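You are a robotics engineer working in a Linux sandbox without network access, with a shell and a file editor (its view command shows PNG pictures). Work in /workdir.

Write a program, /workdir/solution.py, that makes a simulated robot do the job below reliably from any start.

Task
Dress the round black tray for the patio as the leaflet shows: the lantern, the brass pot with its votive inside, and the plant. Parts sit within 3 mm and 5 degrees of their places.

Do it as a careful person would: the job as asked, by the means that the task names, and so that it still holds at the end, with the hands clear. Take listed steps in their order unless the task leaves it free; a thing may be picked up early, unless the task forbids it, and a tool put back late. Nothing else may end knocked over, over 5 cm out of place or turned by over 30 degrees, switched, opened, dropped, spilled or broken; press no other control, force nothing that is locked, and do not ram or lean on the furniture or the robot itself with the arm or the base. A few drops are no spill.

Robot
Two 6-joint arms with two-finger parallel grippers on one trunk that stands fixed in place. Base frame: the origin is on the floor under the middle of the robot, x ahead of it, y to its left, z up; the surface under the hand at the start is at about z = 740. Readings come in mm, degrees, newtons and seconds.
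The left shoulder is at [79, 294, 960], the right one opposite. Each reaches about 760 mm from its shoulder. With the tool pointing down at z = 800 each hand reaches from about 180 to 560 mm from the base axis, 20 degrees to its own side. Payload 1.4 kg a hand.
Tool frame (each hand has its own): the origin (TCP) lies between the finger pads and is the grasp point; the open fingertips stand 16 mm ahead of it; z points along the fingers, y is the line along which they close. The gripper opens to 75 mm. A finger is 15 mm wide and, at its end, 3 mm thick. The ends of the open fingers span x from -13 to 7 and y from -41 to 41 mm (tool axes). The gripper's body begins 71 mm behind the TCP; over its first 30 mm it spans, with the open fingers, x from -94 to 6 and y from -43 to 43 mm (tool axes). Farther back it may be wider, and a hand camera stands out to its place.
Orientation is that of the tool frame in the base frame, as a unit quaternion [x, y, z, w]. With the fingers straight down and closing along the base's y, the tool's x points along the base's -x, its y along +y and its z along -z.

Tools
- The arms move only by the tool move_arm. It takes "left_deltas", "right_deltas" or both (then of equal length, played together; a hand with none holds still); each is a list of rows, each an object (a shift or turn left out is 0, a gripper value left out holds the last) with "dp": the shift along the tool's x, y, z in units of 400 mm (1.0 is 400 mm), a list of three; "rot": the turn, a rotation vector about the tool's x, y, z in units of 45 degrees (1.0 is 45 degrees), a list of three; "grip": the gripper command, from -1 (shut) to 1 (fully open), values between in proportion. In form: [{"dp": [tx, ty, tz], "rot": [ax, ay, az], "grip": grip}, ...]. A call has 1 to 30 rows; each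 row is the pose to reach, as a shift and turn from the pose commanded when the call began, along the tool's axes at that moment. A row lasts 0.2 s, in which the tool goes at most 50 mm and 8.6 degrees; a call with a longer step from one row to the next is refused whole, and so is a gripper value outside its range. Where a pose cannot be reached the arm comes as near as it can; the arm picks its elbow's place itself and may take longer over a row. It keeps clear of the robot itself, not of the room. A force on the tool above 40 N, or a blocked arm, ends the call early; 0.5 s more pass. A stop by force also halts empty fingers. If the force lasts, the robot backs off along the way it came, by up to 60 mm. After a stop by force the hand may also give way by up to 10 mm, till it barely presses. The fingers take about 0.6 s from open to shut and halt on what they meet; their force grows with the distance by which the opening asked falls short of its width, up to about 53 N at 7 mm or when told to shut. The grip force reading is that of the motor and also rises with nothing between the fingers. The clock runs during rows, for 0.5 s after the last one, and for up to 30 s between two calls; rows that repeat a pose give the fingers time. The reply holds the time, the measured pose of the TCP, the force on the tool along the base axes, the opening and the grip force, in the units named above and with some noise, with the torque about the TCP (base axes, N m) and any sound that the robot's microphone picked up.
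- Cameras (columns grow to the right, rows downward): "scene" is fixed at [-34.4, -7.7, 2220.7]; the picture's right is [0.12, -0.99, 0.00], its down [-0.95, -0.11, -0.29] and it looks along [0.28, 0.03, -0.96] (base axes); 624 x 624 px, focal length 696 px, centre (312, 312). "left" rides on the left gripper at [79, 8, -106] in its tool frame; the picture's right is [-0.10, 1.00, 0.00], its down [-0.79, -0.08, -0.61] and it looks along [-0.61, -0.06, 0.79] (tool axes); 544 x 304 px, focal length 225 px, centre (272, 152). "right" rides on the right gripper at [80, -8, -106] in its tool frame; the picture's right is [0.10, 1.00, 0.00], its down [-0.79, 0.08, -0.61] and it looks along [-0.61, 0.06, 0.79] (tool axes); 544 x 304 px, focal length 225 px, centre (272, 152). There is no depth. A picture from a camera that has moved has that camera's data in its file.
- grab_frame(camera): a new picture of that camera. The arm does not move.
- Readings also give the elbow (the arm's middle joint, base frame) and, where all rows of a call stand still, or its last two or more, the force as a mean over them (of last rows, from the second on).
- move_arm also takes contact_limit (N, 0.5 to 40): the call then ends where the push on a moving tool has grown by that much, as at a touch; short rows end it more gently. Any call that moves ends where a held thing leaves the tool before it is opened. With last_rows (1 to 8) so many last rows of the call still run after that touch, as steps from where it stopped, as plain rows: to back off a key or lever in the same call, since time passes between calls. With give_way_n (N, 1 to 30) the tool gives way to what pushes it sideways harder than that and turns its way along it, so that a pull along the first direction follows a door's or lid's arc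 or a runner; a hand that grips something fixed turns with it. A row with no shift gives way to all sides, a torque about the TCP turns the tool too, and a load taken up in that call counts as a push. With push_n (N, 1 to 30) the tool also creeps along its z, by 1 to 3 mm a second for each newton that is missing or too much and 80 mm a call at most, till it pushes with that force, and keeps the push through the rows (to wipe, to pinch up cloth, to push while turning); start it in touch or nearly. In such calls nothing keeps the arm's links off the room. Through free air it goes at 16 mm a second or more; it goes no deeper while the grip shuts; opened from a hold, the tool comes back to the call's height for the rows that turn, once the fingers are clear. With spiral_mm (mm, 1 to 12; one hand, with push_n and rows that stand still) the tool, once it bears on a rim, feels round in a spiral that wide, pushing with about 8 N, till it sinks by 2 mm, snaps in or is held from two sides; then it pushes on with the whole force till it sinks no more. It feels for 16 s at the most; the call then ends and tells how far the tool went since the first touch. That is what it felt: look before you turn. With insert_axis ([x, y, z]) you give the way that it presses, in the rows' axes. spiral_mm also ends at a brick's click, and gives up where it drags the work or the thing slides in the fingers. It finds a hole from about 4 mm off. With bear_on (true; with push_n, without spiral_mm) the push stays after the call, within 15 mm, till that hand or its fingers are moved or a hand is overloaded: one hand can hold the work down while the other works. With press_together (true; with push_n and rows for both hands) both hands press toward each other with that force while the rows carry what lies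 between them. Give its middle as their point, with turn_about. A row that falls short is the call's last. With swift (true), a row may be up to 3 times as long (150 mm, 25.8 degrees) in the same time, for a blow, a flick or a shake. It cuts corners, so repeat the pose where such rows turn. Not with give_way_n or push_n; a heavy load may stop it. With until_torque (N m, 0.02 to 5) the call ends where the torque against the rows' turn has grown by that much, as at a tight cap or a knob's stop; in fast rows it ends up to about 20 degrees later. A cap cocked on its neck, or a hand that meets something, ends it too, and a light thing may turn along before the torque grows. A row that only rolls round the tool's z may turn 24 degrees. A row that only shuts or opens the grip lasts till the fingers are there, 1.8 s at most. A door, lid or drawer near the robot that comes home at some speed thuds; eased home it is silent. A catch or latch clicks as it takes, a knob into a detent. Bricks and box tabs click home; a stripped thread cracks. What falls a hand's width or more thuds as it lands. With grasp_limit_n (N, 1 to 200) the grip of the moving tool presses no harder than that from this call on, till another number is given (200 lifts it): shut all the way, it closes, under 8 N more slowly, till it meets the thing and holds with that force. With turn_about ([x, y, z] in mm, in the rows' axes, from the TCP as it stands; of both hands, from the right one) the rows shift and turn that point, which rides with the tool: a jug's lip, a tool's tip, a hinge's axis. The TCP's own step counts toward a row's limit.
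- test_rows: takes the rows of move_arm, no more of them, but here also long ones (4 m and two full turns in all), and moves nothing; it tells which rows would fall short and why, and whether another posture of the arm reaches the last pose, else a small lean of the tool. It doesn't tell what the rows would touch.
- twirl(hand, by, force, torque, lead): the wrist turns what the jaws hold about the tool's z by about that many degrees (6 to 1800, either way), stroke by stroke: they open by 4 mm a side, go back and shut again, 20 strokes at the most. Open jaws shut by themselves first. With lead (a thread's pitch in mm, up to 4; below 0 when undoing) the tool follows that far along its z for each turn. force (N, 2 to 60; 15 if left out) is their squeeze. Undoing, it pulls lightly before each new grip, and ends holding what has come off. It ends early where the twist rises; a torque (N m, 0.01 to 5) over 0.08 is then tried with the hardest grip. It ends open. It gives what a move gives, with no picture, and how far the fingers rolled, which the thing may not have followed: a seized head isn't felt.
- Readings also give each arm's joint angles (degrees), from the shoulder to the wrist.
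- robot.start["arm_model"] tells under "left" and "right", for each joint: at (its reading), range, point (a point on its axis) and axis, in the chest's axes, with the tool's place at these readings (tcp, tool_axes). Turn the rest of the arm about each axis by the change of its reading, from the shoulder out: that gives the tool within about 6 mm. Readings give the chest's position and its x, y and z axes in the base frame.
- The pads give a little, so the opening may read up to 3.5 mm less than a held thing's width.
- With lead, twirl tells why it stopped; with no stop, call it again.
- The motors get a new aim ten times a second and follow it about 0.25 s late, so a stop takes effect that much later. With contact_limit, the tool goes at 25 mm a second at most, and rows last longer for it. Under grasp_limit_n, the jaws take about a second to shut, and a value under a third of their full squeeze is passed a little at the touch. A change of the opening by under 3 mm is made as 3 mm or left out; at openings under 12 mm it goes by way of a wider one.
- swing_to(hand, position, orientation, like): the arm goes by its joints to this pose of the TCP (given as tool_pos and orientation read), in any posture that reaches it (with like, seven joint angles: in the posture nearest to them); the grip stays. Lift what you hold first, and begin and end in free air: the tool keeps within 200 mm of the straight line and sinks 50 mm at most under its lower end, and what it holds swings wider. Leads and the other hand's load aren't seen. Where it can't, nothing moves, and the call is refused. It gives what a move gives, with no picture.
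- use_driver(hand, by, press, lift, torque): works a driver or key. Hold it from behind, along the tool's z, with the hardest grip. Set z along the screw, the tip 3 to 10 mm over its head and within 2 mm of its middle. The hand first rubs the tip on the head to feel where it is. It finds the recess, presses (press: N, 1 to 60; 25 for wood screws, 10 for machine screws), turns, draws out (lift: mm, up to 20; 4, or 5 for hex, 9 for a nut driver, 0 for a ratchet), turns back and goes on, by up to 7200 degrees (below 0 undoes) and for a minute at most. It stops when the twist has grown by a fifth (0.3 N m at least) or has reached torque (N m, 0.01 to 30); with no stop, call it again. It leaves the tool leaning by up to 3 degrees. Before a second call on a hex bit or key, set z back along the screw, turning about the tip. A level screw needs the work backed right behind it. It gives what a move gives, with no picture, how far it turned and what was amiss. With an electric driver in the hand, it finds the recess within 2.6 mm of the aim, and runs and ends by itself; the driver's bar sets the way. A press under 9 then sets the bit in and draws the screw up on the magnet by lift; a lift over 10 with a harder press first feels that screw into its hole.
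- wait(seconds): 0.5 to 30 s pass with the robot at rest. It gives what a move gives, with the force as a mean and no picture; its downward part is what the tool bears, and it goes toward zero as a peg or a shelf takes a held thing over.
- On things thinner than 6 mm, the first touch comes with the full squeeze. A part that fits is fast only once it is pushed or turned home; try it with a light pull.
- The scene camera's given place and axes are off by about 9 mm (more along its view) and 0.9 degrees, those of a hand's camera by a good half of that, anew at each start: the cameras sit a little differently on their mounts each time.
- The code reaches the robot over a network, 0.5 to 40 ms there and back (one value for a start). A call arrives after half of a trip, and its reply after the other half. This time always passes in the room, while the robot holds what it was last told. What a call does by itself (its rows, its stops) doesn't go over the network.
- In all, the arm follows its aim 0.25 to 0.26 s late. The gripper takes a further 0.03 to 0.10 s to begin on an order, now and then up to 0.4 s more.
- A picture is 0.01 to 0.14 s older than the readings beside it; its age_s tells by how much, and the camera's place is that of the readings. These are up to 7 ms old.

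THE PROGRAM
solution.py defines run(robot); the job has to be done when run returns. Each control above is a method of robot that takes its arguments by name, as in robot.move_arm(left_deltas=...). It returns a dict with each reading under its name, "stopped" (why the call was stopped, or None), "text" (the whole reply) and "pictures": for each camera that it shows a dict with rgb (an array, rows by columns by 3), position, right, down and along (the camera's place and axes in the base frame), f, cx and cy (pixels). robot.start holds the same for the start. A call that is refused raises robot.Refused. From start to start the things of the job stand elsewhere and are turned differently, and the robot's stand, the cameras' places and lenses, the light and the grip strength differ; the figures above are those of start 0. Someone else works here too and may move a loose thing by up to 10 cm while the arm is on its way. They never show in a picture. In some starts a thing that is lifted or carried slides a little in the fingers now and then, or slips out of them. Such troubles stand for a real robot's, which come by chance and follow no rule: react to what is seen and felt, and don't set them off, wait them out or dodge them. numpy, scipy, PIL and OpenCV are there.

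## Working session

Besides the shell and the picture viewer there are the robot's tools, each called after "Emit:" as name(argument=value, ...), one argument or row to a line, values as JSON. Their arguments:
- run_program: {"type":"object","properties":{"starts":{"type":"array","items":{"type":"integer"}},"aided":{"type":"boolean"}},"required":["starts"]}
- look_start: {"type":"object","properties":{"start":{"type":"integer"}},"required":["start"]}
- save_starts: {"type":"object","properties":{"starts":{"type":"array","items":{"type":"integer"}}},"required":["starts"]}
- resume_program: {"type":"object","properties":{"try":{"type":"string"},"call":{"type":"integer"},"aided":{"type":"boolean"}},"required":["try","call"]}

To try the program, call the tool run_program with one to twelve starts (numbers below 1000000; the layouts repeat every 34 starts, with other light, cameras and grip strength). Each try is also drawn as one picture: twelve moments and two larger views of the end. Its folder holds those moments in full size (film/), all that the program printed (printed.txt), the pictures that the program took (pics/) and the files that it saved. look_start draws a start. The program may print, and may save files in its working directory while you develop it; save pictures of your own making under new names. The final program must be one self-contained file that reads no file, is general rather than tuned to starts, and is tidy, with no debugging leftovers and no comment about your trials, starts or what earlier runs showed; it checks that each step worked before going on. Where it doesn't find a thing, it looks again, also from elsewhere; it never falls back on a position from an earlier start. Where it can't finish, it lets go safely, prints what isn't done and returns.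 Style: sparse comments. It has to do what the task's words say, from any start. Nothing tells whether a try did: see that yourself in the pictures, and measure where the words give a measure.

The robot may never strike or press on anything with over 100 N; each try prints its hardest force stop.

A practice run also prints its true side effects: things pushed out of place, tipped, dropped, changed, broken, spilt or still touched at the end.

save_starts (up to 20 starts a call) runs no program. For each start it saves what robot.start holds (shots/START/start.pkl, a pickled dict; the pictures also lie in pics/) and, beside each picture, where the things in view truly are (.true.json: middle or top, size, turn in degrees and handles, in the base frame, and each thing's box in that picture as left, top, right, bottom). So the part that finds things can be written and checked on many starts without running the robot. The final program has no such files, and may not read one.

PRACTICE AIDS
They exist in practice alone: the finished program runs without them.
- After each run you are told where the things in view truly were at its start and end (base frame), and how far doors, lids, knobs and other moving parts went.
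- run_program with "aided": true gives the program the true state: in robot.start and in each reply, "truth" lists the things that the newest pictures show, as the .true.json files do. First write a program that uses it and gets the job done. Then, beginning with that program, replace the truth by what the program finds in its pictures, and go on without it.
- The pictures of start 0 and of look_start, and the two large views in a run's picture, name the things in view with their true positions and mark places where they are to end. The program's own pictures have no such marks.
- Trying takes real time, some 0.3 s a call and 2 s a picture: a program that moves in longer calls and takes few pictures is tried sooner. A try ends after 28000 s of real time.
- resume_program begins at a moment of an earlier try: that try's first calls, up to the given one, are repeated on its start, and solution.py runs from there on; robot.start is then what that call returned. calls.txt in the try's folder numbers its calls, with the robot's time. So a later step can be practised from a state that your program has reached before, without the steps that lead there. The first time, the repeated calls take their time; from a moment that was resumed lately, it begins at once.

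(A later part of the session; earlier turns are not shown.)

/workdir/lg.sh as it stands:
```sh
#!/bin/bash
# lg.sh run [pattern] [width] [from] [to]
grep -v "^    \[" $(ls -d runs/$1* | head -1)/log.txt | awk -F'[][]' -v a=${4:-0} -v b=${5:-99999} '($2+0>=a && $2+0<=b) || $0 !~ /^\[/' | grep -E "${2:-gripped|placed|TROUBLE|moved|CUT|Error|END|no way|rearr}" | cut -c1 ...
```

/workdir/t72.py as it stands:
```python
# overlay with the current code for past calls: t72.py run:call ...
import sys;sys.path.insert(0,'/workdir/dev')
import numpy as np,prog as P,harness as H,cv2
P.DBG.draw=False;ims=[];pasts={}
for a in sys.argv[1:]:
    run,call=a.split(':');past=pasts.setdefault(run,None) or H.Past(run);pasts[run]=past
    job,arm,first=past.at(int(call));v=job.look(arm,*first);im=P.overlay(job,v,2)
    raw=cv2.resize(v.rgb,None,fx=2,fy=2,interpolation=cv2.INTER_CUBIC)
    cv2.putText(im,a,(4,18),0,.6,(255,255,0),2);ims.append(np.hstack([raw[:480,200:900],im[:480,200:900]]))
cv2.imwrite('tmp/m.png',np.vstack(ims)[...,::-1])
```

```bash
cd /workdir && cat src/e_scene*
```

```text
# ---------------------------------------------------------------- the scene

SLIDES = (.8, (1, 1, 3), 2), (.8, (2, 2, 13), 3), (.5, (7, 7, 9), 10)
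SHOVES = (.62, (5, 5, .3), (.3, .3, 4)), (.62, (12, 12, 1), (1, 1, 10))
SPRIG_RESTS = (23, [0]), (63, [0]), (45, [-20, 20, 40]), (107, [90]), (130, [0, 30, 60])
SPRIG_PROBES = np.array(
    [(r, z, 0) for r, z in ((0, 72), (0, 86), (0, 101), (0, 116), (0, 130), (12, 85), (-12, 85), (13, 102), (-13, 102), (11, 119), (-11, 119))]
    + [(0, z, 1) for z in (4, 12, 20, 28, 36, 44, 52)]
    + [(r, z, 2) for r, z in ((28, 85), (-28, 85), (28, 115), (-28, 115), (0, 145), (14, 141), (-14, 141))]
    + [(r, z, 3) for r, z in ((0, -6), (9, 15), (-9, 15), (9, 35), (-9, 35), (12, 54), (-12, 54))], float)
SLAB = Shape([(-152, 0), (152, 0), (152, 68), (-152, 68)], depth=1040), shift(z=829)
PROP = Shape([(0, 0), (193, 0), (134, 265)], depth=250)
BOARD = np.array([(20, -210, 40), (20, 210, 40), (134, 210, 265), (134, -210, 265)], float)
TRUNK = Shape([(-130, 0), (50, 0), (50, 550), (-130, 550)], depth=280), shift(z=890)


class Scene:
    """All that is known about the arms and the things, and the ways to learn more by looking."""

    def __init__(self, robot):
        self.robot, self.belief = robot, Belief()
        self.left, self.right = self.arms = [Arm(self, name) for name in ('left', 'right')]
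        self.parts = {name: Thing(self.belief, name) for name in SHAPES if name not in ('hand', 'sprig')}
        self.sprigs = [Thing(self.belief, 'sprig') for _ in HOLES]
        self.tray, self.planter, self.leaflet = (self.parts[name] for name in ('tray', 'planter', 'leaflet'))
        self.wood, self.setbacks = {}, 0
        self.random = np.random.default_rng(0)

    def known(self):
        return [thing for thing in [*self.parts.values(), *self.sprigs] if thing.T is not None]

    def bodies(self, ignore=()):
        """Shapes and poses of the things and of the robot's stand."""
        things = [thing for thing in self.known() if thing not in ignore]
        return [(thing.shape, thing.pose()) for thing in things] + [(PROP, self.leaflet.T)] * (self.leaflet in things) + [SLAB]

    def other(self, arm):
        return self.right if arm is self.left else self.left

    def look(self, arm, *first):
        """Takes a picture and refines all estimates by it."""
        picture = self.robot.grab_frame(camera=arm.name)['pictures'][arm.name]
        axes = Rotation.from_matrix(np.transpose([picture[k] for k in ('right', 'down', 'along')])).as_matrix()
        arm.moved(joints_for(arm.shoulder, pose(axes, picture['position']) @ inverse(arm.mount)))
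        view = View(picture['rgb'], arm)
        dbg_view(self, view, 'before', first)
        if arm.hand_looks < 4 and arm.width > OPEN - 1 and not arm.held:
            self.see_hand(view)
        view.mask_hand()
        view.mask_arm(self.other(arm))
        eye = arm.camera()[:3, 3]
        rest = sorted(self.known(), key=lambda thing: norm(thing.spot() - eye) / thing.shape.radius ** .5)
        for thing in [*first, *(thing for thing in rest if thing not in first)]:
            self.track(view, thing, thing in first or thing.missed > 0)
        view.camera, view.q, view.lash = arm.camera(), arm.q, arm.lash
        dbg_view(self, view, 'after', first)
        return view

    def absorb(self, fit, relative, blur):
        H = np.linalg.solve(np.eye(6) + fit.H * blur ** 2, fit.H)

        def measure():
            T, J = relative()
            return gap(fit.T, T) + fit.rest, J

        self.belief.fuse(measure, H)

    def rest(self, thing, host, spot, play):
        """Takes into account that a thing stands flat on a spot of its host, within some play."""
        def measure():
            left = np.r_[spot() - thing.spot(), np.cross(thing.pose()[:3, 2], [0, 0, 1])]
            return left, thing.jacobian() - lever(thing.spot() - host.spot()) @ host.jacobian() * [[1], [1], [1], [0], [0], [0]]

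        self.belief.fuse(measure, np.diag(sigmas((play, play, .6), (.3, .3, 1e3)) ** -2))

    def see_hand(self, view):
        arm = view.arm

        def relative():
            lens, J = arm.lens(), np.zeros((6, len(self.belief.P)))
            J[:, arm.index[LENS]] = -both(lens).T @ lever(-lens[:3, 3])
            return inverse(lens), J

        T, J = relative()
        fit = view.fit(SHAPES['hand'], T, J @ self.belief.P @ J.T)
        dbg('hand', arm.name, fit and (fit.count, round(fit.match, 2)))
        if fit and fit.match > .6:
            self.absorb(fit, relative, sigmas(.25, .25))
            arm.hand_looks += 1

    def relative(self, arm, thing):
        """A thing's pose as an arm's camera sees it, and how that depends on the estimates."""
        camera = arm.camera()
        return inverse(camera) @ thing.pose(), both(camera).T @ (thing.jacobian() - arm.jacobian(thing.spot(), True))

    def in_front(self, arm, thing):
        back = inverse(arm.camera())
        return [(shape, back @ T) for shape, T in self.bodies([thing])]

    def covered(self, thing):
        """Whether a part as wide as it stands or hangs close over it, and shades its edges."""
        offsets = [other.spot() - thing.spot() for other in self.parts.values()
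                   if other is not thing and other.T is not None and -8 < other.shape.radius - thing.shape.radius < 40]
        return not thing.holder and any(norm(off[:2]) < 20 and -2 < off[Z] < thing.shape.height + 12 for off in offsets)

    def track(self, view, thing, follow=False):
        """Refines the estimates by one thing's outline. follow: also if it has moved a little."""
        arm = view.arm
        T, J = self.relative(arm, thing)
        if norm(T[:3, 3]) > 700 or not len(view.visible(thing.shape, T)):
            return None
        S, others = J @ self.belief.P @ J.T, self.in_front(arm, thing)
        fit, moved = view.fit(thing.shape, T, S, others, thing.shaded), None
        axes = both(arm.camera())
        for content, *slip in (SLIDES if thing.holder else SHOVES) if follow and fit and fit.count >= 24 else ():
            if fit.match < content / (1 + (thing is self.tray)):
                again = view.fit(thing.shape, T, S + axes.T @ thing.spread(*slip) @ axes, others, thing.shaded)
                if again and again.match > max(.6, fit.match + (1 - content) / 2 + 3 / fit.count) and again.count > .7 * fit.count:
                    dbg('moved', thing.name, fit.match, again.match, gap(again.T, fit.T) / sigmas(1, 1))
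                    fit, moved = again, slip
        if moved:
            thing.loosen(*moved)
        view.fits[thing] = fit
        if fit and fit.match > .45:
            self.absorb(fit, lambda: self.relative(arm, thing), sigmas((.2, .2, .4), .35))
            thing.missed = 0
        elif fit and fit.count >= 30 and fit.match < .25 and not self.covered(thing):
            thing.missed += 1
        return fit

    def revisit(self, views, thing):
        """Tracks a newly found thing in earlier pictures."""
        for view in views:
            arm = view.arm
            now = arm.q, arm.lash
            arm.moved(view.q)
            arm.lash = view.lash
            self.track(view, thing)
            view.camera = arm.camera()
            arm.moved(now[0])
            arm.lash = now[1]

    def colours(self, view):
        if not hasattr(view, 'masks'):
            view.masks = view.colours(self.wood.get(view.arm, 235 * WOOD))
        return view.masks

    def learn_wood(self, views):
        """The table's colour in an arm's camera, taken from around the tray."""
        found = []
        for view in views:
            ring = carry(inverse(view.camera), self.tray.spot() + circle(185, 0, np.arange(0, 6.28, .02)))
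            found.extend(sample(view.rgb, pixels(ring))[view.shows(ring)])
            vars(view).pop('masks', None)
        found = np.array(found, float)
        self.wood[views[0].arm] = np.median(found[found[:, 0] > 1.4 * found[:, 2]], axis=0)

    def candidates(self, views, shape, xs, ys, z, yaws, blur, lying):
        """The likeliest poses of a shape on a grid of places, best first."""
        x, y = grid(xs, ys)
        spots = np.c_[x, y, z + 0 * x]
        posture, marks, eye = np.eye(4), shape.paint, np.array([200., 0, 400] if yaws is None else [0, 0, 500.])
        if lying:
            posture, marks = shape.on_side, [(.6 * shape.radius, shape.radius, marks[0][2])]
            eye = np.array([-2 * shape.height, 0, shape.height / 2])
        painted, seen = np.zeros((2, len(marks) or 1, len(x)))
        for view, (k, (r, height, colour)) in itertools.product(views, enumerate(marks)):
            ring = circle(r, height, np.arange(8) * np.pi / 4)
            points = carry(inverse(view.camera), spots[:, None] + ring)
            seen[k] += view.shows(points).mean(1)
            painted[k] += (sample(self.colours(view)[colour], pixels(points), cv2.INTER_NEAREST) * (points[..., Z] > 25)).mean(1)
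        paint = (painted / (seen + .15) + .05).prod(0) ** (1 / len(painted)) if marks else 1 + 0 * x
        for thing in self.known():
            if thing.name not in ('tray', 'sprig') and not thing.holder and (z == TABLE or lying):
                paint *= thing.shape.distance(carry(inverse(thing.T), spots + [0, 0, 2])) > max(shape.radius - 25, 8 if lying else -9)
        chosen = np.argsort(-paint)[:min((paint > .25).sum(), 2000 if lying else 16000)]
        sums, edges = np.zeros((2, len(chosen), 1 if yaws is None else len(yaws))), shape.sketch(eye)
        for view, k in itertools.product(views, range(sums.shape[2])):
            sight = view.camera[:3, 3] - spots[chosen]
            facing = np.arctan2(sight[:, Y], sight[:, X]) if yaws is None else yaws[k]
            poses = inverse(view.camera) @ shift(*spots[chosen].T) @ spin(Z, facing) @ posture
            ahead = (abs(pixels(poses[:, :3, 3]) - CENTRE) < CENTRE + shape.span * FOCAL / 150).all(1) | (shape.span > 150)
            if ahead.any():
                sums[:, ahead, k] += np.clip(400 / norm(sight[ahead], axis=1), 0, 1) ** 2 * view.score(edges, poses[ahead], blur)
        scores, found = sums[0] / (sums[1] + .4) * paint[chosen, None], []
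        for i in np.argsort(-scores.max(1)):
            if all(norm(spots[chosen[i]] - T[:3, 3]) > 20 for T in found):
                found.append(shift(*spots[chosen[i]]) @ spin(Z, 0 if yaws is None else yaws[scores[i].argmax()]))
                dbg('  cand', spots[chosen[i]], round(scores[i].max(), 2), round(paint[chosen[i]], 2), level=2)
                if len(found) == 4:
                    break
        return [T @ spin(Z, half_turn) @ posture for T in found for half_turn in (0, np.pi)[:1 + lying]]

    def turn_planter(self, views, T):
        """The planter's pose, turned so that its holes lie on those in the pictures."""
        poses = T @ spin(Z, np.arange(0, 90, 3) * RAD)
        dots = np.vstack([hole + circle(r, 0, np.arange(8) * np.pi / 4) for hole in HOLES for r in (3, 6)])
        total = 0
        for view in views:
            points = carry(inverse(view.camera) @ poses, dots)
            light = view.lab[..., 0]
            rough = abs(cv2.GaussianBlur(light, (0, 0), .6) - cv2.GaussianBlur(light, (0, 0), 2.5))
            clear = ~SHAPES['planter'].hides(carry(poses, dots).reshape(-1, 3) - T[:3, 3], view.camera[:3, 3] - T[:3, 3], 6., 3.)
            total = total + (np.minimum(sample(rough, pixels(points)), 8) * view.shows(points) * clear.reshape(len(poses), -1)).sum(1)
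        return poses[np.argmax(total)]

    def find(self, thing, views, z=TABLE, near=None, reach=170, lying=False, lean=0.):
        """Searches pictures for a thing: standing, leaning by about so many degrees or lying. True if it was found."""
        xs, ys, yaws, blur, doubt = np.arange(130, 860, 4.), np.arange(-660, 720, 4.), None, 1.5, 5
        if lying:
            yaws, blur = np.arange(0, 180, 12) * RAD, 2
        elif thing is self.tray:
            xs, ys, blur, doubt = np.arange(200, 640, 8.), np.arange(-260, 340, 8.), 4, 20
        elif thing is self.leaflet:
            x, y, _ = self.tray.spot()
            xs, ys, yaws, blur = x + np.arange(160, 330, 5.), y + np.arange(-240, 240, 7.), np.arange(-18, 19, 2) * RAD, 2
        elif thing.name == 'block':
            yaws, blur = np.arange(0, 90, 9) * RAD, 2
        if near is not None:
            xs, ys = xs[abs(xs - near[X]) < reach], ys[abs(ys - near[Y]) < reach]
        thing.T, thing.holder, best = None, None, (0, None)
        sigma = sigmas((doubt, doubt, doubt / 2 + lean / 2), (doubt / 8 + lean, doubt / 8 + lean, 3 + 4 * lying))
        for T in self.candidates(views, thing.shape, xs, ys, z, yaws, blur, lying):
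            if thing is self.planter and not lying:
                T = self.turn_planter(views, T)
            good, count = 0, 12
            for view in views:
                back = inverse(view.camera)
                S = both(back) * sigma ** 2 @ both(back).T
                others = [(shape, back @ there) for shape, there in self.bodies()]
                fit = norm((back @ T)[:3, 3]) < 700 and view.fit(thing.shape, back @ T, S, others)
                if fit:
                    good, count = good + fit.match * fit.count, count + fit.count
            dbg('  try', thing.name, T[:3, 3], round(good / count, 2), count, level=2)
            merit = (good / count - .5) * (count if lying else 1)
            if merit > best[0] + .1 * (best[1] is not None):
                best = merit, T
        if best[1] is not None:
            thing.put(best[1], sigma if lying or lean else sigmas((doubt, doubt, .15), (.1, .1, 5 * (thing is not self.tray))))
            self.revisit(sorted(views, key=lambda view: norm(view.camera[:3, 3] - thing.spot())), thing)
        dbg('find', thing.name, thing.T is not None and thing.spot(), round(best[0], 2))
        return thing.T is not None

    def greenery(self, view):
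        """How green each pixel is, and the height of what may hide a sprig there."""
        rgb = cv2.GaussianBlur(np.float32(view.rgb), (0, 0), .8) * np.float32(WOOD / self.wood[view.arm])
        red, green, blue = cv2.split(rgb)
        excess = (green - np.maximum(red, blue)) / (green + red + .03)
        cover = np.where(view.free > 0, 0, 2000).astype(np.float32)
        back = inverse(view.camera)
        for shape, T in self.bodies([self.tray, *self.sprigs]):
            points = carry(T, subdivide(BOARD[[0, 1, 2, 3, 0]], 20) if shape is self.leaflet.shape else shape.skin)
            seen = carry(back, points)
            seen = seen[seen[:, Z] > 15]
            if len(seen) > 2 and shape is not PROP:
                inside = cv2.fillConvexPoly(np.zeros_like(view.free), cv2.convexHull(np.int32(pixels(seen))), 1)
                cover = np.maximum(cover, np.float32(inside * points[:, Z].max()))
                excess -= inside * (.08 * (shape is self.planter.shape) + (shape is self.leaflet.shape))
        return np.clip((excess - .03) / .09, 0, 1) * view.free, cover

    @staticmethod
    def sprig_shares(maps, middles, axes):
        """The green share of the leaves, the stem and beside each, given the leaves' middle and the way the top points."""
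        total, weight = np.zeros((2, 4, len(middles)))
        for view, (green, cover) in maps:
            eye = view.camera[:3, 3]
            across = unit(np.cross(axes, eye - middles))
            points = middles[:, None] + SPRIG_PROBES[:, :1] * across[:, None] + (SPRIG_PROBES[:, 1:2] - LEAVES) * axes[:, None]
            seen = carry(inverse(view.camera), points)
            uv = pixels(seen)
            value = sample(green, uv)
            counts = view.shows(seen) & ((value > .5) | (sample(cover, uv, cv2.INTER_NEAREST) < points[..., Z]))
            near = np.clip(400 / norm(eye - middles, axis=1), 0, 1.3) ** 2
            for k in range(4):
                group = SPRIG_PROBES[:, 2] == k
                total[k] += near * (value * counts)[:, group].mean(1)
                weight[k] += near * counts[:, group].mean(1)
        return total / (weight + .12)

    def leafy(self, view, sprig):
        T = sprig.pose()
        shares = self.sprig_shares([(view, self.greenery(view))], (T @ [0, 0, LEAVES, 1])[None, :3], T[None, :3, 2])
        dbg('leafy', shares[:, 0])
        return shares[0, 0] > .55

    def sprig_score(self, maps, middles, axes):
        """How well sprigs fit the pictures. One that does not lie flat on the table needs something to rest on."""
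        leaves, stem, by_leaves, by_stem = self.sprig_shares(maps, middles, axes)
        points = middles + np.array([0, 40, 70, 95])[:, None, None] * -axes
        room = np.min([shape.distance(carry(inverse(T), points)) for shape, T in self.bodies([self.leaflet, *self.sprigs])], 0)
        propped = (room[0] < 30) | (room[1:].min(0) < 10)
        raised = np.maximum(abs(middles[:, Z] - TABLE - 23), 80 * abs(axes[:, Z]))
        sunk = np.maximum(np.maximum(TABLE + 2 - points[3, :, Z], TABLE + 20 - points[0, :, Z]), np.minimum(16 - room[0], 20))
        return (leaves * (.6 + .6 * stem - .35 * by_stem - .3 * by_leaves)
                - np.clip(.015 * (raised - 3), 0, np.where(propped, .06, .4)) - .015 * np.maximum(sunk, 0))

    def find_sprigs(self, views, sprigs):
        """Searches pictures for these sprigs; those that do not show become unknown."""
        maps = [(view, self.greenery(view)) for view in views]
        random = np.random.default_rng(0)
        x, y = grid(np.arange(130, 870, 7.), np.arange(-700, 330, 7.))

        def erase(sprig):
            for view, (green, cover) in maps:
                seen = carry(inverse(view.camera) @ sprig.pose(), sprig.shape.skin * [1.1, 1.1, 1])
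                for part in (seen[sprig.shape.skin[:, Z] > 60], seen[sprig.shape.skin[:, Z] < 65]):
                    if part[:, Z].min() > 15:
                        hull = cv2.convexHull(np.int32(pixels(part)))
                        cv2.fillConvexPoly(green, hull, 0)
                        cv2.fillConvexPoly(cover, hull, 2000)

        def likeliest(height, rises):
            spots, total, weight = np.c_[x, y, TABLE + height + 0 * x], 0, .3
            for view, (green, cover) in maps:
                seen = carry(inverse(view.camera), spots)
                value = sample(cv2.blur(green, (7, 7)), pixels(seen))
                counts = view.shows(seen) & ((value > .4) | (sample(cover, pixels(seen), cv2.INTER_NEAREST) < spots[:, Z]))
                total, weight = total + value * counts, weight + counts
            heading, rise = grid(np.arange(0, 360, 8 if rises != [90] else 360) * RAD, np.array(rises) * RAD)
            middles = spots[np.argsort(-total / weight)[:240]][random.permutation(240)[:150 // len(rises)]].repeat(len(rise), 0)
            axes = np.tile(circle(np.cos(rise), np.sin(rise), heading), (len(middles) // len(rise), 1))
            free = [1, 1, rises != [0]]
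            for mm, share, keep in ((5, .12, 25), (3, .07, 10), (1.5, .03, 3)):
                best = np.argsort(-self.sprig_score(maps, middles, axes))[:keep].repeat(600 // keep)
                middles = middles[best] + random.normal(size=(len(best), 3)) * mm * free
                axes = unit(axes[best] + random.normal(size=(len(best), 3)) * share * free)
            scores = self.sprig_score(maps, middles, axes)
            return scores.max(), middles[scores.argmax()], axes[scores.argmax()]

        for sprig in self.sprigs:
            if sprig in sprigs:
                sprig.T = sprig.holder = None
            elif sprig.T is not None:
                erase(sprig)
        for sprig in sprigs:
            score, middle, axis = max((likeliest(*rest) for rest in SPRIG_RESTS), key=lambda found: found[0])
            dbg('sprig', middle - 32 * axis, axis, score)
            if score < .5:
                return
            flat = abs(axis[Z]) < .01
            sprig.put(along(axis, middle - LEAVES * axis), sigmas((4, 4, 2), (1.5, 1.5, 3)) if flat else sigmas(4, 3))
            self.revisit(views, sprig)
            erase(sprig)
```

```bash
cd /workdir && grep -n -i -A14 "sprig" src/b_shapes.py | head -60; ./lg.sh 027_start127 "sprig true|placed|TROUBLE|gripped|choose|\] sprig|rearr" 150 659 700 | cut -c1-200 | head -50
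```

```text
175:    'sprig': Shape(
176-        [(0, 0), (3.5, 2), (3.5, 62), (17, 72), (22, 90), (22, 118), (12, 136), (0, 138)],
177-        walls=[(3.5, 5, 3.5, 55, GREEN)], kg=.02, tip=True, give=4, waist=LEAVES),
178-    'block': Shape(
179-        [(-55, 0), (55, 0), (55, 40), (-55, 40)], depth=110,
180-        lines=outline([(55, 55, 40), (-55, 55, 40), (-55, -55, 40), (55, -55, 40), (55, 55, 40)], PALE),
181-        rings=[(4.3, z, PALE, OUT, ALL, x, y) for x, y, z in SOCKETS],
182-        paint=[(48, 40, 'white'), (20, 40, 'white')]),
183-    'leaflet': Shape(
184-        [(0, 0), (193, 0), (193, 2), (6, 2), (48, 80), (134, 110), (134, 265)], depth=420,
185-        lines=outline([(80, 210, 158), (0, 210, 1), (0, -210, 1), (80, -210, 158)], PALE)),
186-    'hand': Shape(
187-        [(0, 0), (9, 0), (9, 9)],
188-        lines=outline((FINGER + [0, OPEN / 2, 0])[::-1], DARK) + outline((FINGER + [0, OPEN / 2, 0]) * [1, -1, 1], DARK)),
189-}
[659]      | sprig true [ 302 -151  892] t2 y105 err [11.  10.   1.8] t12.2
[662]      | sprig true [ 225 -298  804] t110 y101 err [ -3.8   1.3 -20.7] t88.5
[666]      | sprig true [ 213 -295  762] t90 y93 err [14.4 -0.9 -3.8] t87.9
[668]      | sprig true [ 213 -295  762] t90 y93 err [15.7 -1.4 -1.6] t87.1
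[668] choose sprig right 2.76 pitch 48.0
[670]      | sprig true [ 213 -295  762] t90 y93 err [15.7 -1.4 -1.4] t87.1
[672]      | sprig true [ 213 -295  762] t90 y93 err [16.7 -1.4  3.4] t84.9
[672] choose sprig right 2.55 pitch 48.0
[674]      | sprig true [ 213 -295  762] t90 y93 err [17.8 -1.2  3.1] t85.8
[676]      | sprig true [ 213 -295  762] t90 y93 err [17.8 -1.2  3.1] t85.6
[678]      | sprig true [ 213 -295  762] t90 y93 err [17.9 -1.1  2.8] t85.9
[681] gripped sprig 34.7
[682]      | sprig true [ 213 -295  762] t90 y92 err [16.8 -0.6  3.1] t86.2
[684]      | sprig true [ 215 -295  792] t90 y92 err [15.1 -0.4  4.9] t87.6
[687]      | planter true [ 330 -128  794] t0 y-95 err [-0.  -2.3 -0.6] t0.1 | sprig true [ 301 -153  906] t3 y134 err [-2.5 -5.4 16. ] t0.5
[690]      | planter true [ 330 -128  794] t0 y-95 err [-0.  -2.2 -0.6] t0.1 | sprig true [ 301 -153  905] t3 y134 err [-0.1 -1.2 15.6] t2.6
[692]      | planter true [ 330 -128  794] t0 y-95 err [-0.  -2.2 -0.6] t0.1 | sprig true [ 300 -153  905] t3 y134 err [ 0.9 -1.3 15.5] t2.6
[694]      | planter true [ 330 -128  794] t0 y-95 err [-0.  -2.2 -0.7] t0.1 | sprig true [ 300 -153  905] t3 y134 err [ 0.9 -1.2 15.5] t2.8
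[696]      | planter true [ 330 -128  794] t0 y-95 err [-0.  -2.1 -0.7] t0.1 | sprig true [ 299 -154  893] t1 y135 err [-0.5 -2.2 15.1] t0.5
[698]      | planter true [ 330 -128  794] t0 y-95 err [-0.  -2.1 -0.7] t0.1 | sprig true [ 303 -151  886] t1 y135 err [-0.2 -1.4 15.7] t0.7
[700]      | planter true [ 330 -128  794] t0 y-95 err [-0.  -2.1 -0.7] t0.1 | sprig true [ 303 -150  882] t1 y135 err [ 0.2 -2.1 15.1] t0.6
```

```bash
cd /workdir && cat src/d_vision*; sed -n 1,110p src/b_shapes.py
```

```text
# ---------------------------------------------------------------- seeing

WOOD = np.array([.56, .44, .31])


class Thing:
    """A thing and its pose: in the room, or in the tool frame of the arm that holds it."""

    def __init__(self, belief, name):
        self.belief, self.name, self.shape = belief, name, SHAPES[name]
        self.index = belief.add(self, np.zeros(6))
        self.T = self.holder = None
        self.missed, self.shaded = 0, False

    def nudge(self, step):
        if self.T is not None:
            self.T = nudged(self.T, step)

    def put(self, T, sigma):
        self.T, self.holder, self.missed, self.shaded = T, None, 0, False
        self.belief.reset(self.index, sigma)

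    def pose(self):
        return self.holder.tool() @ self.T if self.holder else self.T

    def spot(self):
        return self.pose()[:3, 3]

    def middle(self):
        return (self.pose() @ [0, 0, self.shape.height / 2, 1])[:3]

    def tilt(self):
        return np.arccos(np.clip(self.pose()[Z, Z], -1, 1))

    def jacobian(self):
        J = self.holder.jacobian(self.spot()) if self.holder else np.zeros((6, len(self.belief.P)))
        J[:, self.index] = both(self.holder.tool()) if self.holder else np.eye(6)
        return J

    def spread(self, mm, degrees, about=None):
        """The covariance of a shift and a turn about some point, along the room's axes. Fingers leave little play across them."""
        root = np.diag(sigmas(mm, degrees))
        if self.holder:
            tool = self.holder.tool()
            root, about = both(tool) * [1, .4, 1, .6, 1, .6] @ both(tool).T @ root, tool[:3, 3]
        root = lever(np.zeros(3) if about is None else self.spot() - about) @ root
        return root @ root.T

    def loosen(self, mm, degrees=0., about=None):
        axes = both(self.holder.tool()) if self.holder else np.eye(6)
        self.belief.P[np.ix_(self.index, self.index)] += axes.T @ self.spread(mm, degrees, about) @ axes

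    def hand_to(self, arm):
        """From now on it rides with this arm, or with None stands in the room."""
        T, J = self.pose(), self.jacobian()
        if arm:
            J = both(arm.tool()).T @ (J - arm.jacobian(T[:3, 3]))
            T = inverse(arm.tool()) @ T
            arm.held = self
            arm.friction.expect_load(self.shape.kg)
        elif self.holder:
            self.holder.held = None
            self.holder.friction.expect_load(0)
        self.belief.remap(self.index, J)
        self.T, self.holder = T, arm


def pixels(points):
    return points[..., :2] / np.maximum(points[..., 2:], 1.) * FOCAL + CENTRE


def sample(image, uv, how=cv2.INTER_LINEAR):
    count = uv.size // 2
    flat = np.zeros((count // 256 + 1, 256, 2), np.float32)
    flat.reshape(-1, 2)[:count] = uv.reshape(-1, 2)
    return cv2.remap(image, flat, None, how).reshape(flat.size // 2, -1)[:count].reshape(uv.shape[:-1] + image.shape[2:])


class Fit:
    """A pose in the camera frame, its information matrix and how well its edges matched."""

    def __init__(self, T, H, count, match):
        self.T, self.H, self.count, self.match = T, H, count, match


class View:
    """One picture from a hand camera."""

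    def __init__(self, rgb, arm):
        self.arm, self.rgb = arm, rgb
        self.lab = cv2.GaussianBlur(cv2.cvtColor(np.float32(rgb) / 255, cv2.COLOR_RGB2Lab), (0, 0), .7)
        self.free = np.ones((HEIGHT, WIDTH), np.uint8)
        self.depth = np.full((HEIGHT, WIDTH), 1e4, np.float32)
        self.fits = {}
        self.camera = arm.camera()

    def mask_hand(self):
        T, half = inverse(self.arm.lens()), self.arm.width / 2
        finger = np.vstack([FINGER, [[-60, 0, -60], [12, 0, -63]]]) + [0, half, 0]
        rail = np.array([[x, y, z] for x, z in ((12, -61), (17, -64), (12, -100), (-60, -100)) for y in (-half - 20, half + 20)])
        for points in (finger[[0, 1, 2, 3, 4, 5, 9, 8]], finger[[0, 5, 6, 7, 9, 8]], rail):
            for side in (1, -1):
                cv2.fillConvexPoly(self.free, cv2.convexHull(np.int32(pixels(carry(T, points * [1, side, 1])) + .5)), 0)
        self.free = cv2.erode(self.free, np.ones((7, 7), np.uint8), borderValue=0)
        self.depth *= self.free

    def mask_arm(self, arm):
        """Notes what the other arm hides."""
        centres, radii, _ = arm.balls(arm.q, arm.width)
        centres = carry(inverse(self.camera), centres)
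        for centre, radius in zip(centres, radii):
            if radius and centre[Z] > max(radius, .5 * norm(centre)):
                size = int(1.15 * radius * FOCAL * norm(centre) / centre[Z] ** 2)
                disc = cv2.circle(np.zeros_like(self.free), np.int32(pixels(centre)).tolist(), size, 1, -1) > 0
                self.depth[disc] = np.minimum(self.depth[disc], centre[Z])
        for finger in np.split(centres[radii == 0], 2):
            if (finger[:, Z] > .3 * norm(finger, axis=1)).all():
                patch = cv2.fillConvexPoly(np.zeros_like(self.free), cv2.convexHull(np.int32(pixels(finger))), 1) > 0
                self.depth[patch] = np.minimum(self.depth[patch], finger[:, Z].mean())

    def shows(self, points):
        return (points[..., Z] > 25) & (points[..., Z] < sample(self.depth, pixels(points), cv2.INTER_NEAREST))

    def slope(self, tint, blur, masked):
        """The direction in which a tint grows, faded out where it hardly does."""
        image = cv2.GaussianBlur(self.lab if tint == ANY else self.lab @ TINTS[tint], (0, 0), blur)
        g = np.stack([cv2.Sobel(image, cv2.CV_32F, 1, 0), cv2.Sobel(image, cv2.CV_32F, 0, 1)], -1) * (blur + .5) / 8
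        if tint == ANY:
            g = np.take_along_axis(g, (g * g).sum(3).argmax(2)[..., None, None], 2)[:, :, 0]
        return g / np.sqrt((g * g).sum(2, keepdims=True) + 3) * (self.free[..., None] if masked else 1)

    def score(self, edges, poses, blur):
        """How well the edges lie on the picture's, and how much of them shows, for each of many poses."""
        if len(poses) > 600:
            return np.hstack([self.score(edges, some, blur) for some in np.array_split(poses, len(poses) // 600 + 1)])
        points = carry(poses, edges[:, :3])
        uv = pixels(points)
        way = unit(pixels(carry(poses, edges[:, :3] + .2 * edges[:, 3:6])) - uv)
        total = np.zeros(uv.shape[:-1])
        for tint in np.unique(edges[:, 6]).astype(int):
            k = edges[:, 6] == tint
            g = sample(self.slope(tint, blur, not self.free.all()), uv[:, k])
            fit = g[..., 0] * way[:, k, 1] - g[..., 1] * way[:, k, 0]
            total[:, k] = np.where(edges[k, 7] == EITHER, abs(fit), fit * edges[k, 7])
        shown = self.shows(points)
        return np.array([(np.maximum(total * total * total, -.2) * shown).mean(1), shown.mean(1)])

    def visible(self, shape, T, others=(), shaded=False):
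        edges = shape.edges(T)
        edges[shaded & (edges[:, 6] == shape.fades), 6:] = ANY, EITHER
        if len(edges):
            edges = edges[self.shows(carry(T, edges[:, :3]))]
        if len(edges) and shape is not SHAPES['hand']:
            edges = edges[~shape.hides(edges[:, :3], inverse(T)[:3, 3], 2., -.8)]
        for other, there in others:
            if len(edges):
                back = inverse(there)
                edges = edges[~other.hides(carry(back @ T, edges[:, :3]), back[:3, 3], 4., 1.5)]
        return edges

    def linear(self, edges, T):
        """Each edge point's pixel, its normal there, and how a step of the pose moves it along that."""
        points = carry(T, edges[:, :3])
        uv = pixels(points)
        way = unit(pixels(carry(T, edges[:, :3] + .2 * edges[:, 3:6])) - uv)
        normal = np.c_[way[:, 1], -way[:, 0]]
        g = np.c_[normal, -(normal * points[:, :2]).sum(1) / points[:, Z]] * FOCAL / points[:, 2:]
        return uv, normal, np.c_[g, np.cross(points - T[:3, 3], g)]

    def offsets(self, edges, uv, normal, reach):
        """How far along its normal each edge point lies from the picture's edge, and that edge's strength."""
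        s = np.arange(-reach - 1, reach + 1.1, .5)
        lab = sample(self.lab, uv[:, None] + normal[:, None] * s[:, None], cv2.INTER_CUBIC)
        change, s = lab[:, 2:] - lab[:, :-2], s[2:-2]
        size = norm(change, axis=2)
        wanted = (change * TINTS[edges[:, 6].astype(int), None]).sum(2)
        wanted = np.where(edges[:, 7:] == EITHER, size, np.minimum(size, 3 * wanted * edges[:, 7:]))[:, 1:-1]
        a, b, c = size[:, :-2], size[:, 1:-1], size[:, 2:]
        peaks = np.where((b >= a) & (b >= c), np.maximum(wanted, 0), 0)
        k = np.arange(len(uv)), (np.sqrt(peaks) * np.exp(-(s / reach) ** 2)).argmax(1)
        fine = .25 * (a - c)[k] / np.minimum((a - 2 * b + c)[k], -1e-6)
        return s[k[1]] + np.clip(fine, -.5, .5), peaks[k]

    def search(self, edges, T, S, spread):
        """The best of many poses drawn from the covariance S, which is worth so many pixels."""
        random = np.random.default_rng(0)
        edges = edges[::max(1, len(edges) // 110)]
        values, axes = np.linalg.eigh(S)
        root, best, scale = axes * np.sqrt(np.maximum(values, 0)), np.zeros(6), 1.
        while spread * scale > .5:
            blur = float(np.clip(np.round(spread * scale / 4), .5, 4))
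            draws = best + scale * random.normal(size=(int(np.clip(250 * spread * scale, 300, 4000)), 6))
            draws[0] = best
            score = self.score(edges, nudged(T, draws @ root.T), blur)[0]
            best, scale = draws[(score - .003 * (draws ** 2).sum(1)).argmax()], scale * .35
        return nudged(T, root @ best)

    def fit(self, shape, T, S, others=(), shaded=False):
        """Lays a shape's edges on the picture's, starting from the pose T with the covariance S."""
        edges, start = self.visible(shape, T, others, shaded), T
        if len(edges) < 14:
            return None
        G = self.linear(edges, T)[2]
        spread = np.percentile(np.sqrt(((G @ S) * G).sum(1)), 80)
        if spread > 1:
            T = self.search(edges, T, S, spread)
            edges = self.visible(shape, T, others, shaded)
            if len(edges) < 14:
                return None
        for reach in (3, 2.5, 2, 2, 2):
            uv, normal, G = self.linear(edges, T)
            d, strength = self.offsets(edges, uv, normal, reach)
            weight = np.clip((strength - .8) / 4, 0, 1) / (1 + (d / (.28 * reach)) ** 2) ** 1.5 / .45 ** 2
            swell = edges[:, 7] * weight
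            pull, total = G.T @ swell, abs(swell).sum() + 1 / (1. if shape.tip else .15) ** 2
            H = G.T @ (G * weight[:, None]) - np.outer(pull, pull) / total
            b = G.T @ (weight * d) - pull * (swell @ d) / total
            off = gap(T, start)
            step = S @ np.linalg.solve(np.eye(6) + H @ S, b + H @ off) - off
            T, b = nudged(T, step), b - H @ step
        rest = np.linalg.solve(H + np.diag(sigmas(30, 20) ** -2), b)
        fit = Fit(T, H, len(edges), np.mean((abs(d) < .9) & (strength > 1.8)))
        fit.rest, fit.edges = rest, edges
        fit.d, fit.weight, fit.G = d, weight, G  # dbg
        return fit

    def colours(self, wood):
        """Masks of the parts' colours, with the light's cast taken out by the table's colour."""
        h, s, v = cv2.split(cv2.cvtColor(cv2.GaussianBlur(np.float32(self.rgb), (0, 0), .8) * np.float32(WOOD / wood), cv2.COLOR_RGB2HSV))
        masks = {'black': (v < .42) & (s < .3), 'white': (v > .38) & (s < .22),
                 'cream': (v > .42) & (s > .09) & (s < .36) & (h > 36) & (h < 70),
                 'brass': (h > 24) & (h < 62) & ((s > .62) | (h > 43) & (s > .35)),
                 'pink': ((h > 320) | (h < 24)) & (s > .14),
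                 'moss': (h > 54) & (h < 115) & (s > .15) & (v < .55)}
        return {name: np.uint8(mask) * self.free for name, mask in masks.items()}


# ---------------------------------------------------------------- shapes

FOCAL, CENTRE, WIDTH, HEIGHT = 224.7, np.array([271.5, 151.5]), 544, 304
TINTS = np.float32([[1, -.5, -.5], [-1, -.5, -.7], [.5, -.5, 1], [.15, 0, 1], [0, 1, -.6], [0, -1, .1], [0, 0, 0]])
PALE, DARK, BRASS, GOLD, PINK, GREEN, ANY = range(7)
ALL, NEAR, FAR = 0, 1, -1
IN, OUT, EITHER = 1, -1, 0


class Shape:
    """A profile, revolved about z or drawn out along y, and the edges that show in a picture.

    rings: radius, height, tint, the side that has the tint, the arc that shows[, centre x, y].
    Of several radii and heights, the outermost forms the edge.
    walls: radius and height at both ends, tint. lines: two ends, tint; the tint lies to the left.
    paint: radius, height and colour. fades: a tint that is lost in the hand's shadow.
    give: how far it may be brushed. waist: the height that it rests on when it lies on its side.
    """
    PAD, CELL = 40., .5

    def __init__(self, profile, rings=(), walls=(), lines=(), depth=None, paint=(), kg=0.,
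                 tip=False, give=0., fades=None, waist=None):
        self.profile = np.array(profile, float)
        self.rings, self.walls, self.lines, self.depth, self.paint, self.kg = rings, walls, lines, depth, paint, kg
        self.tip, self.give, self.fades = tip, give, fades
        self.radius, self.height = abs(self.profile[:, 0]).max(), self.profile[:, 1].max()
        self.span = np.sqrt(self.radius ** 2 + self.height ** 2 / 4 + (depth or 0) ** 2 / 4)
        self.on_side = waist and shift(z=self.radius) @ spin(Y, np.pi / 2) @ shift(z=-waist)
        self.corner = np.array([-self.radius, 0]) - self.PAD
        cells = ((np.array([self.radius, self.height]) + self.PAD - self.corner) / self.CELL).astype(int)
        solid = np.zeros(cells[::-1] + 1, np.uint8)
        for side in (1,) if depth else (1, -1):
            cv2.fillPoly(solid, [np.int32(np.round((self.profile * [side, 1] - self.corner) / self.CELL))], 1)
        self.field = (cv2.distanceTransform(1 - solid, cv2.DIST_L2, 5)
                      - cv2.distanceTransform(solid, cv2.DIST_L2, 5) + solid) * self.CELL
        if depth:
            self.skin = np.array([(x, y, z) for x, z in subdivide(self.profile, 40) for y in np.linspace(-depth / 2, depth / 2, 15)])
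        else:
            hull = cv2.convexHull(np.float32(np.vstack([self.profile, self.profile * [0, 1]])))[:, 0]
            rim = subdivide(self.profile if self.profile[1, 0] < 5 else np.vstack([hull, hull[:1]]), 22)
            self.skin = np.vstack([circle(r, z, np.linspace(0, 2 * np.pi, int(r / 3) + 4)[1:]) for r, z in rim if r > 2])

    def distance(self, p):
        across = p[..., X] if self.depth else np.hypot(p[..., X], p[..., Y])
        u, v = (across - self.corner[0]) / self.CELL + .5, (p[..., Z] - self.corner[1]) / self.CELL + .5
        i, j = np.clip(u, 0, self.field.shape[1] - 1), np.clip(v, 0, self.field.shape[0] - 1)
        d = self.field[j.astype(int), i.astype(int)] + .7 * self.CELL * np.maximum(abs(u - i), abs(v - j))
        return np.maximum(d, abs(p[..., Y]) - self.depth / 2) if self.depth else d

    def edges(self, T, plain=False):
        """Points, directions, tints and sides of the edges that face a camera; T is the pose it sees."""
        eye = inverse(T)[:3, 3]
        bearing, rows = np.arctan2(eye[Y], eye[X]), [np.zeros((0, 8))]

        def count(length, middle, most):
            return int(np.clip(length * FOCAL / norm(eye - middle) / 3, 4, most))

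        def add(points, way, tint, side):
            rows.append(np.c_[points, way + 0 * points, np.tile([tint, side], (len(points), 1))])

        for r, z, tint, side, arc, *centre in self.rings:
            if plain and centre:
                continue
            r, z, middle = np.atleast_1d(r), np.atleast_1d(z), np.r_[centre or (0, 0), 0]
            a = bearing + np.linspace(0, 2 * np.pi, max(10, count(2 * np.pi * r[0], middle + [0, 0, z[0]], 140)), endpoint=False)
            out = circle(1, 0, a)
            sight = unit(eye - middle - circle(r[0], z[0], a))
            up = np.sign(sight[0, Z])
            facing = up * (sight * out).sum(1)
            k = (np.outer(up * sight[:, Z], r) - np.outer(facing, z)).argmax(1)
            keep = (abs(sight[:, Z]) > .2) & (arc * facing >= 0)
            add((middle + circle(r[k], z[k], a))[keep], np.cross([0, 0, up], out[keep]), tint, side)
        for r0, z0, r1, z1, tint in self.walls:
            aside = np.hypot(eye[X], eye[Y])
            if aside > 1.5 * max(r0, r1):
                length = np.hypot(r1 - r0, z1 - z0) * aside / norm(eye - [0, 0, z1])
                f = np.linspace(0, 1, count(length, [0, 0, z1], 30))[:, None]
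                for side in (1, -1):
                    a = bearing + side * np.arccos(r0 / aside)
                    ends = circle(r0, z0, a), circle(r1, z1, a)
                    add(ends[0] + f * (ends[1] - ends[0]), side * unit(ends[1] - ends[0]), tint, IN)
                if self.tip:
                    across = circle(1, 0, bearing + np.pi / 2)
                    down, a = np.cross(across, unit(eye)), np.linspace(-1.1, 1.1, 6)[:, None]
                    down *= -np.sign(down[Z])
                    add([0, 0, r0] + r0 * (down * np.cos(a) + across * np.sin(a)), across * np.cos(a) - down * np.sin(a), tint, IN)
        for a, b, tint in self.lines:
            a, b = np.array(a, float), np.array(b, float)
            n = count(norm(b - a), (a + b) / 2, 40)
            add(a + (np.arange(n)[:, None] + .5) / n * (b - a), unit(b - a), tint, IN)
        return np.vstack(rows)

    def sketch(self, eye):
        """A few of the edges, as seen from a point of its own frame."""
        edges = self.edges(shift(*-eye), True)
        edges = edges[~self.hides(edges[:, :3], eye, 2., -.8)]
        return edges[::len(edges) // 40 + 1]

    def hides(self, points, eye, start, skin):
        """Which of these points, given in its own frame, it hides from the eye."""
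        sight = unit(eye - points)
        middle = [0, 0, self.height / 2] - points
        nearest = (middle * sight).sum(1)
        hidden = (norm(middle - nearest[:, None] * sight, axis=1) < self.span) & (nearest > -self.span)
        if hidden.any():
            t = np.maximum(nearest[hidden] - self.span, start)[:, None] + np.arange(0, 2 * self.span, max(1.5, 2 * skin))
            inside = self.distance(points[hidden, None] + sight[hidden, None] * t[..., None]) < skin
            hidden[hidden] = (inside & (t < norm(eye - points[hidden], axis=1)[:, None])).any(1)
```

```bash
cd /workdir && cat > t91.py <<'E'
# sprig estimate error (relative to the planter's) at the first look with the tip in the hole
import sys,glob,re,numpy as np
for d in sorted(sum((glob.glob(f'runs/{a}*') for a in sys.argv[1:]),[])):
    L=open(d+'/log.txt').read().split('\n');out=[];prev=None
    for i,l in enumerate(L):
        m=re.match(r'\[(\d+)\] over sprig \[(.*?)\]',l)
        if m:
            h=float(m[2].split()[2]);e=re.findall(r'err \[(.*?)\]',L[i-1])
            if len(e)==2 and h<30 and (prev is None or prev>=30):
                a,b=[np.array(x.split(),float) for x in e];out.append(f'{m[1]}:{(b-a)[2]:.1f}')
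            prev=h
    print(d[5:],' '.join(out))
E
python t91.py 025 026 027; ./lg.sh 027_start131 "placed|TROUBLE|gripped|choose sprig|\] sprig|rearr|CUT|release" 150 380 800 | cut -c1-200 | head -70
```

```text
025_start102 393:-0.3 458:-0.4 522:-0.4 586:0.3
025_start104 329:-1.0 432:-0.9 500:-0.4 570:-0.5
025_start107 453:-1.2 516:-0.6 581:-0.4 654:0.6
025_start109 400:2.7 445:0.0 516:-0.6 584:0.3
025_start111 943:-0.1 1011:0.9 1076:1.0 1144:0.7
025_start112 413:-2.3 457:0.8 524:0.3
025_start113 390:0.8 460:1.0 530:0.4
025_start114 717:1.4 813:2.4 878:4.1 951:-0.5
025_start117 405:1.4 472:3.2 538:0.3 606:0.3
025_start125 408:-0.4 476:0.9 544:-11.9 555:19.1 573:2.5 646:2.0
026_start112 397:-0.6 439:0.2 533:5.2 599:-0.3
026_start113 433:1.2 507:0.8 572:-0.4 665:0.0
026_start118 382:0.6 426:0.4 519:2.8 588:1.1
026_start119 377:-0.2 442:0.4 513:1.3 590:1.2
026_start120 438:0.7 502:3.0 569:1.0 637:0.5
026_start122 418:1.2 492:1.6 561:-0.3 627:0.9
026_start123 496:0.1 566:1.4 636:1.4 708:0.7
026_start124 374:-0.2 438:1.9 509:0.7 579:0.9
026_start126 339:-1.2 404:-0.2 470:1.8 541:0.7
026_start127 718:3.0 786:2.2 861:1.7 930:1.5
027_start127 390:0.5 467:0.7 543:2.4 612:1.7 702:16.2
027_start128 409:0.5 477:0.8 549:0.1 623:0.2
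027_start129 400:1.4 468:2.1 537:-2.6
027_start130 397:-0.6 443:1.8 515:0.8 583:2.8
027_start131 427:0.7 479:0.3 530:2.4 599:0.7
027_start132 394:3.0 483:0.8 553:0.1
027_start133 350:1.2 424:0.4 492:0.3 560:0.5
027_start134 444:0.3 489:1.2 564:-0.1 638:0.5
027_start136 399:-0.3 467:-0.2 535:0.5 604:0.2
027_start140 420:-1.5 492:0.1 560:1.6 634:2.6
[393] sprig [ 502.88 -205.12  763.  ] [-0.07  1.    0.  ] 1.11
[393] sprig [ 276.75 -516.19  763.  ] [-0.94  0.35  0.  ] 1.07
[393] sprig [ 533.87 -410.76  763.  ] [0.36 0.93 0.  ] 0.99
[393] sprig [ 459.32 -446.93  815.48] [ 0.17 -0.01  0.99] 0.84
[393] choose sprig right 1.38 pitch 62.0
[393] choose sprig None inf pitch None
[393] choose sprig right 1.06 pitch 55.0
[393] choose sprig right 0.0 pitch 48.0
[397] choose sprig right 0.0 pitch 48.0
[406] gripped sprig 34.8
[431] release 56
[436] placed sprig
[436] choose sprig right 1.67 pitch 62.0
[436] choose sprig None inf pitch None
[436] choose sprig right 1.61 pitch 55.0
[440] choose sprig right 1.53 pitch 55.0
[451] gripped sprig 37.8
[483] release 56
[489] placed sprig
[489] choose sprig right 3.61 pitch 55.0
[489] choose sprig None inf pitch None
[493] choose sprig right 3.6 pitch 55.0
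[502] gripped sprig 37.8
[534] release 56
[540] placed sprig
[540] choose sprig None inf pitch None
[545] rearrange 2.72 7 False
[554] gripped sprig 5.3
[566] choose sprig right 3.72 pitch 48.0
[570] choose sprig right 3.89 pitch 48.0
[579] gripped sprig 35.2
[603] release 56
[609] placed sprig
[630] sprig [378.61 -61.68 853.88] [ 0.42 -0.81  0.41] 0.73
[630] choose sprig None inf pitch None
[638] rearrange 18.0 37 True
[654] gripped sprig 0.7
[655] TROUBLE Trouble('the sprig is not in the fingers')
[657] choose sprig None inf pitch None
[661] rearrange 10.66 37 False
[672] TROUBLE Trouble('the fingers are not around the sprig')
[674] choose sprig None inf pitch None
[678] rearrange 12.28 37 False
[680] TROUBLE Trouble('the sprig is not where it was')
[701] sprig [ 336.1  -114.97  847.53] [-0.53 -0.    0.85] 0.93
[701] choose sprig None inf pitch None
[705] rearrange 13.3 37 False
[715] gripped sprig 37.4
[717] CUT right stopped in row 9 (right hand): the held thing left the tool; the commanded pose is now the measured one []
[717] TROUBLE Trouble('the right arm was stopped')
[737] sprig [402.66 -15.53 873.03] [-0.8  -0.59  0.05] 0.91
[737] choose sprig None inf pitch None
[737] TROUBLE Trouble('the right camera finds no place to look from')
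[737] choose sprig None inf pitch None
[737] TROUBLE Trouble('the right camera finds no place to look from')
[737] choose sprig None inf pitch None
[737] TROUBLE Trouble('the right camera finds no place to look from')
[737] choose sprig None inf pitch None
[737] TROUBLE Trouble('the right camera finds no place to look from')
[737] TROUBLE, the last Trouble('the right camera finds no place to look from') Error Traceback (most recent call last):
```

```bash
cd /workdir && ./lg.sh 027_start131 "look|leafy|review" 230 609 616; ./lg.sh 027_start127 "look|leafy|review" 230 622 630; grep -h "review" runs/02[5-7]*/log.txt | wc -l; for r in runs/02[5-7]*; do echo -n "$r "; grep -B8 " review " $r/log.txt | grep leafy | awk '{printf "%s ", $3}'; echo; done | cut -c1-120
```

```text
[609] leafy [0.91 0.   0.4  0.03]
[613] look 260 left tray:112/79 land:161/86 potd:84/93 leat:36/100 lane:33/97 slee:35/60 plar:63/98
[616] look 261 right tray:113/79 land:179/95 potd:73/68 leat:35/100 plar:33/97 lane:37/97 slee:51/45 pott:23/100
[616] leafy [0.84 0.86 0.55 0.79]
[616] leafy [0.   0.72 0.2  0.87]
[616] leafy [0.48 0.65 0.45 0.87]
[616] leafy [0.91 0.91 0.01 0.86]
[616] leafy [0.85 0.86 0.31 0.82]
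[616] review [('planter', 1.7, 0), ('pot', 1.2, 0), ('lantern base', 0.5, 0), ('votive', 1.4, 0), ('candle', 0.8, 0), ('sleeve', 0.9, 0), ('pot lid', 0.3, 0), ('lantern lid', 0.2, 0), ('sprig', 0.2, 0), ('sprig', 0.3, 0), ('sprig'
    raise Trouble(f'the {arm.name} camera finds no place to look from')
prog.Trouble: the right camera finds no place to look from
[622] leafy [0.91 0.   0.34 0.  ]
[626] look 262 left tray:117/83 land:155/89 potd:88/97 leat:45/91 lane:33/100 slee:32/66 plar:65/97
[629] look 263 right tray:128/89 land:155/92 potd:65/97 leat:39/95 plar:58/98 lane:37/95 slee:45/44
[629] leafy [0.87 0.93 0.45 0.65]
[629] leafy [0.82 0.57 0.4  0.4 ]
[629] leafy [0.39 0.76 0.   0.83]
[629] leafy [0.   0.   0.12 0.  ]
[629] leafy [0.82 0.77 0.35 0.79]
[629] review [('planter', 0.5, 0), ('pot', 1.5, 0), ('lantern base', 0.6, 0), ('votive', 1.3, 0), ('candle', 0.6, 0), ('sleeve', 1.2, 0), ('pot lid', 2.0, 0), ('lantern lid', 0.5, 0), ('sprig', 0.2, 0), ('sprig', 0.1, 0), ('sprig'
27
runs/025_start102 [0. [0.75 [0.8 [0.88 [0.77 
runs/025_start104 [0. [0.71 [0.64 [0.76 [0.91 
runs/025_start107 [0.74 [0.77 [0.76 [0.93 
runs/025_start109 [0.65 [0.8 [0.79 [0. [0.7 
runs/025_start111 [0.48 [0.92 [0.73 [0.81 [0. [0.86 
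runs/025_start112 
runs/025_start113 
runs/025_start114 [0.73 [0.88 [0. [0.9 [0. [0.76 
runs/025_start117 [0. [0.85 [0.71 [0.78 [0.66 
runs/025_start125 [0.89 [0.6 [0.55 [0.82 [0.87 
runs/026_start112 [0.78 [0.82 [0. [0.83 [0.93 
runs/026_start113 [0.86 [0.75 [0.92 [0.76 
runs/026_start118 [0. [0.72 [0.87 [0.93 [0.75 
runs/026_start119 [0. [0.61 [0.71 [0.77 [0.79 
runs/026_start120 [0.71 [0. [0.77 [0.75 [0.72 
runs/026_start122 [0.75 [0. [0.79 [0.77 [0.9 
runs/026_start123 [0.93 [0.86 [0. [0.81 [0.79 
runs/026_start124 [0.56 [0.62 [0.81 [0. [0.86 
runs/026_start126 [0. [0.91 [0.81 [0.71 [0.73 
runs/026_start127 [0.93 [0.77 [0.61 [0.81 
runs/027_start127 [0.87 [0.82 [0.39 [0. [0.82 [0.93 [0.82 [0.72 [0.63 
runs/027_start128 [0. [0.78 [0.82 [0.72 [0.8 
runs/027_start129 
runs/027_start130 [0.84 [0.64 [0. [0.82 [0.79 
runs/027_start131 [0.84 [0. [0.48 [0.91 [0.85 
runs/027_start132 
runs/027_start133 [0. [0.79 [0.84 [0. [0.83 [0.77 
runs/027_start134 [0.61 [0. [0.8 [0.74 [0.68 
runs/027_start136 [0. [0.61 [0.88 [0.68 [0.85 
runs/027_start140 [0.71 [0.75 [0.88 [0.91 
```

```bash
cd /workdir && python t72.py 027_start131:613 027_start131:616 027_start127:629 2>&1 | tail -3
```

```text
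[0] look 1 left tray:112/79 land:161/86 potd:84/93 leat:36/100 lane:33/97 slee:35/60 plar:63/98
[0] look 2 right tray:113/79 land:179/95 potd:73/68 leat:35/100 plar:33/97 lane:37/97 slee:51/45 pott:23/100
[0] look 3 right tray:128/89 land:155/92 potd:65/97 leat:39/95 plar:58/98 lane:37/95 slee:45/44
```

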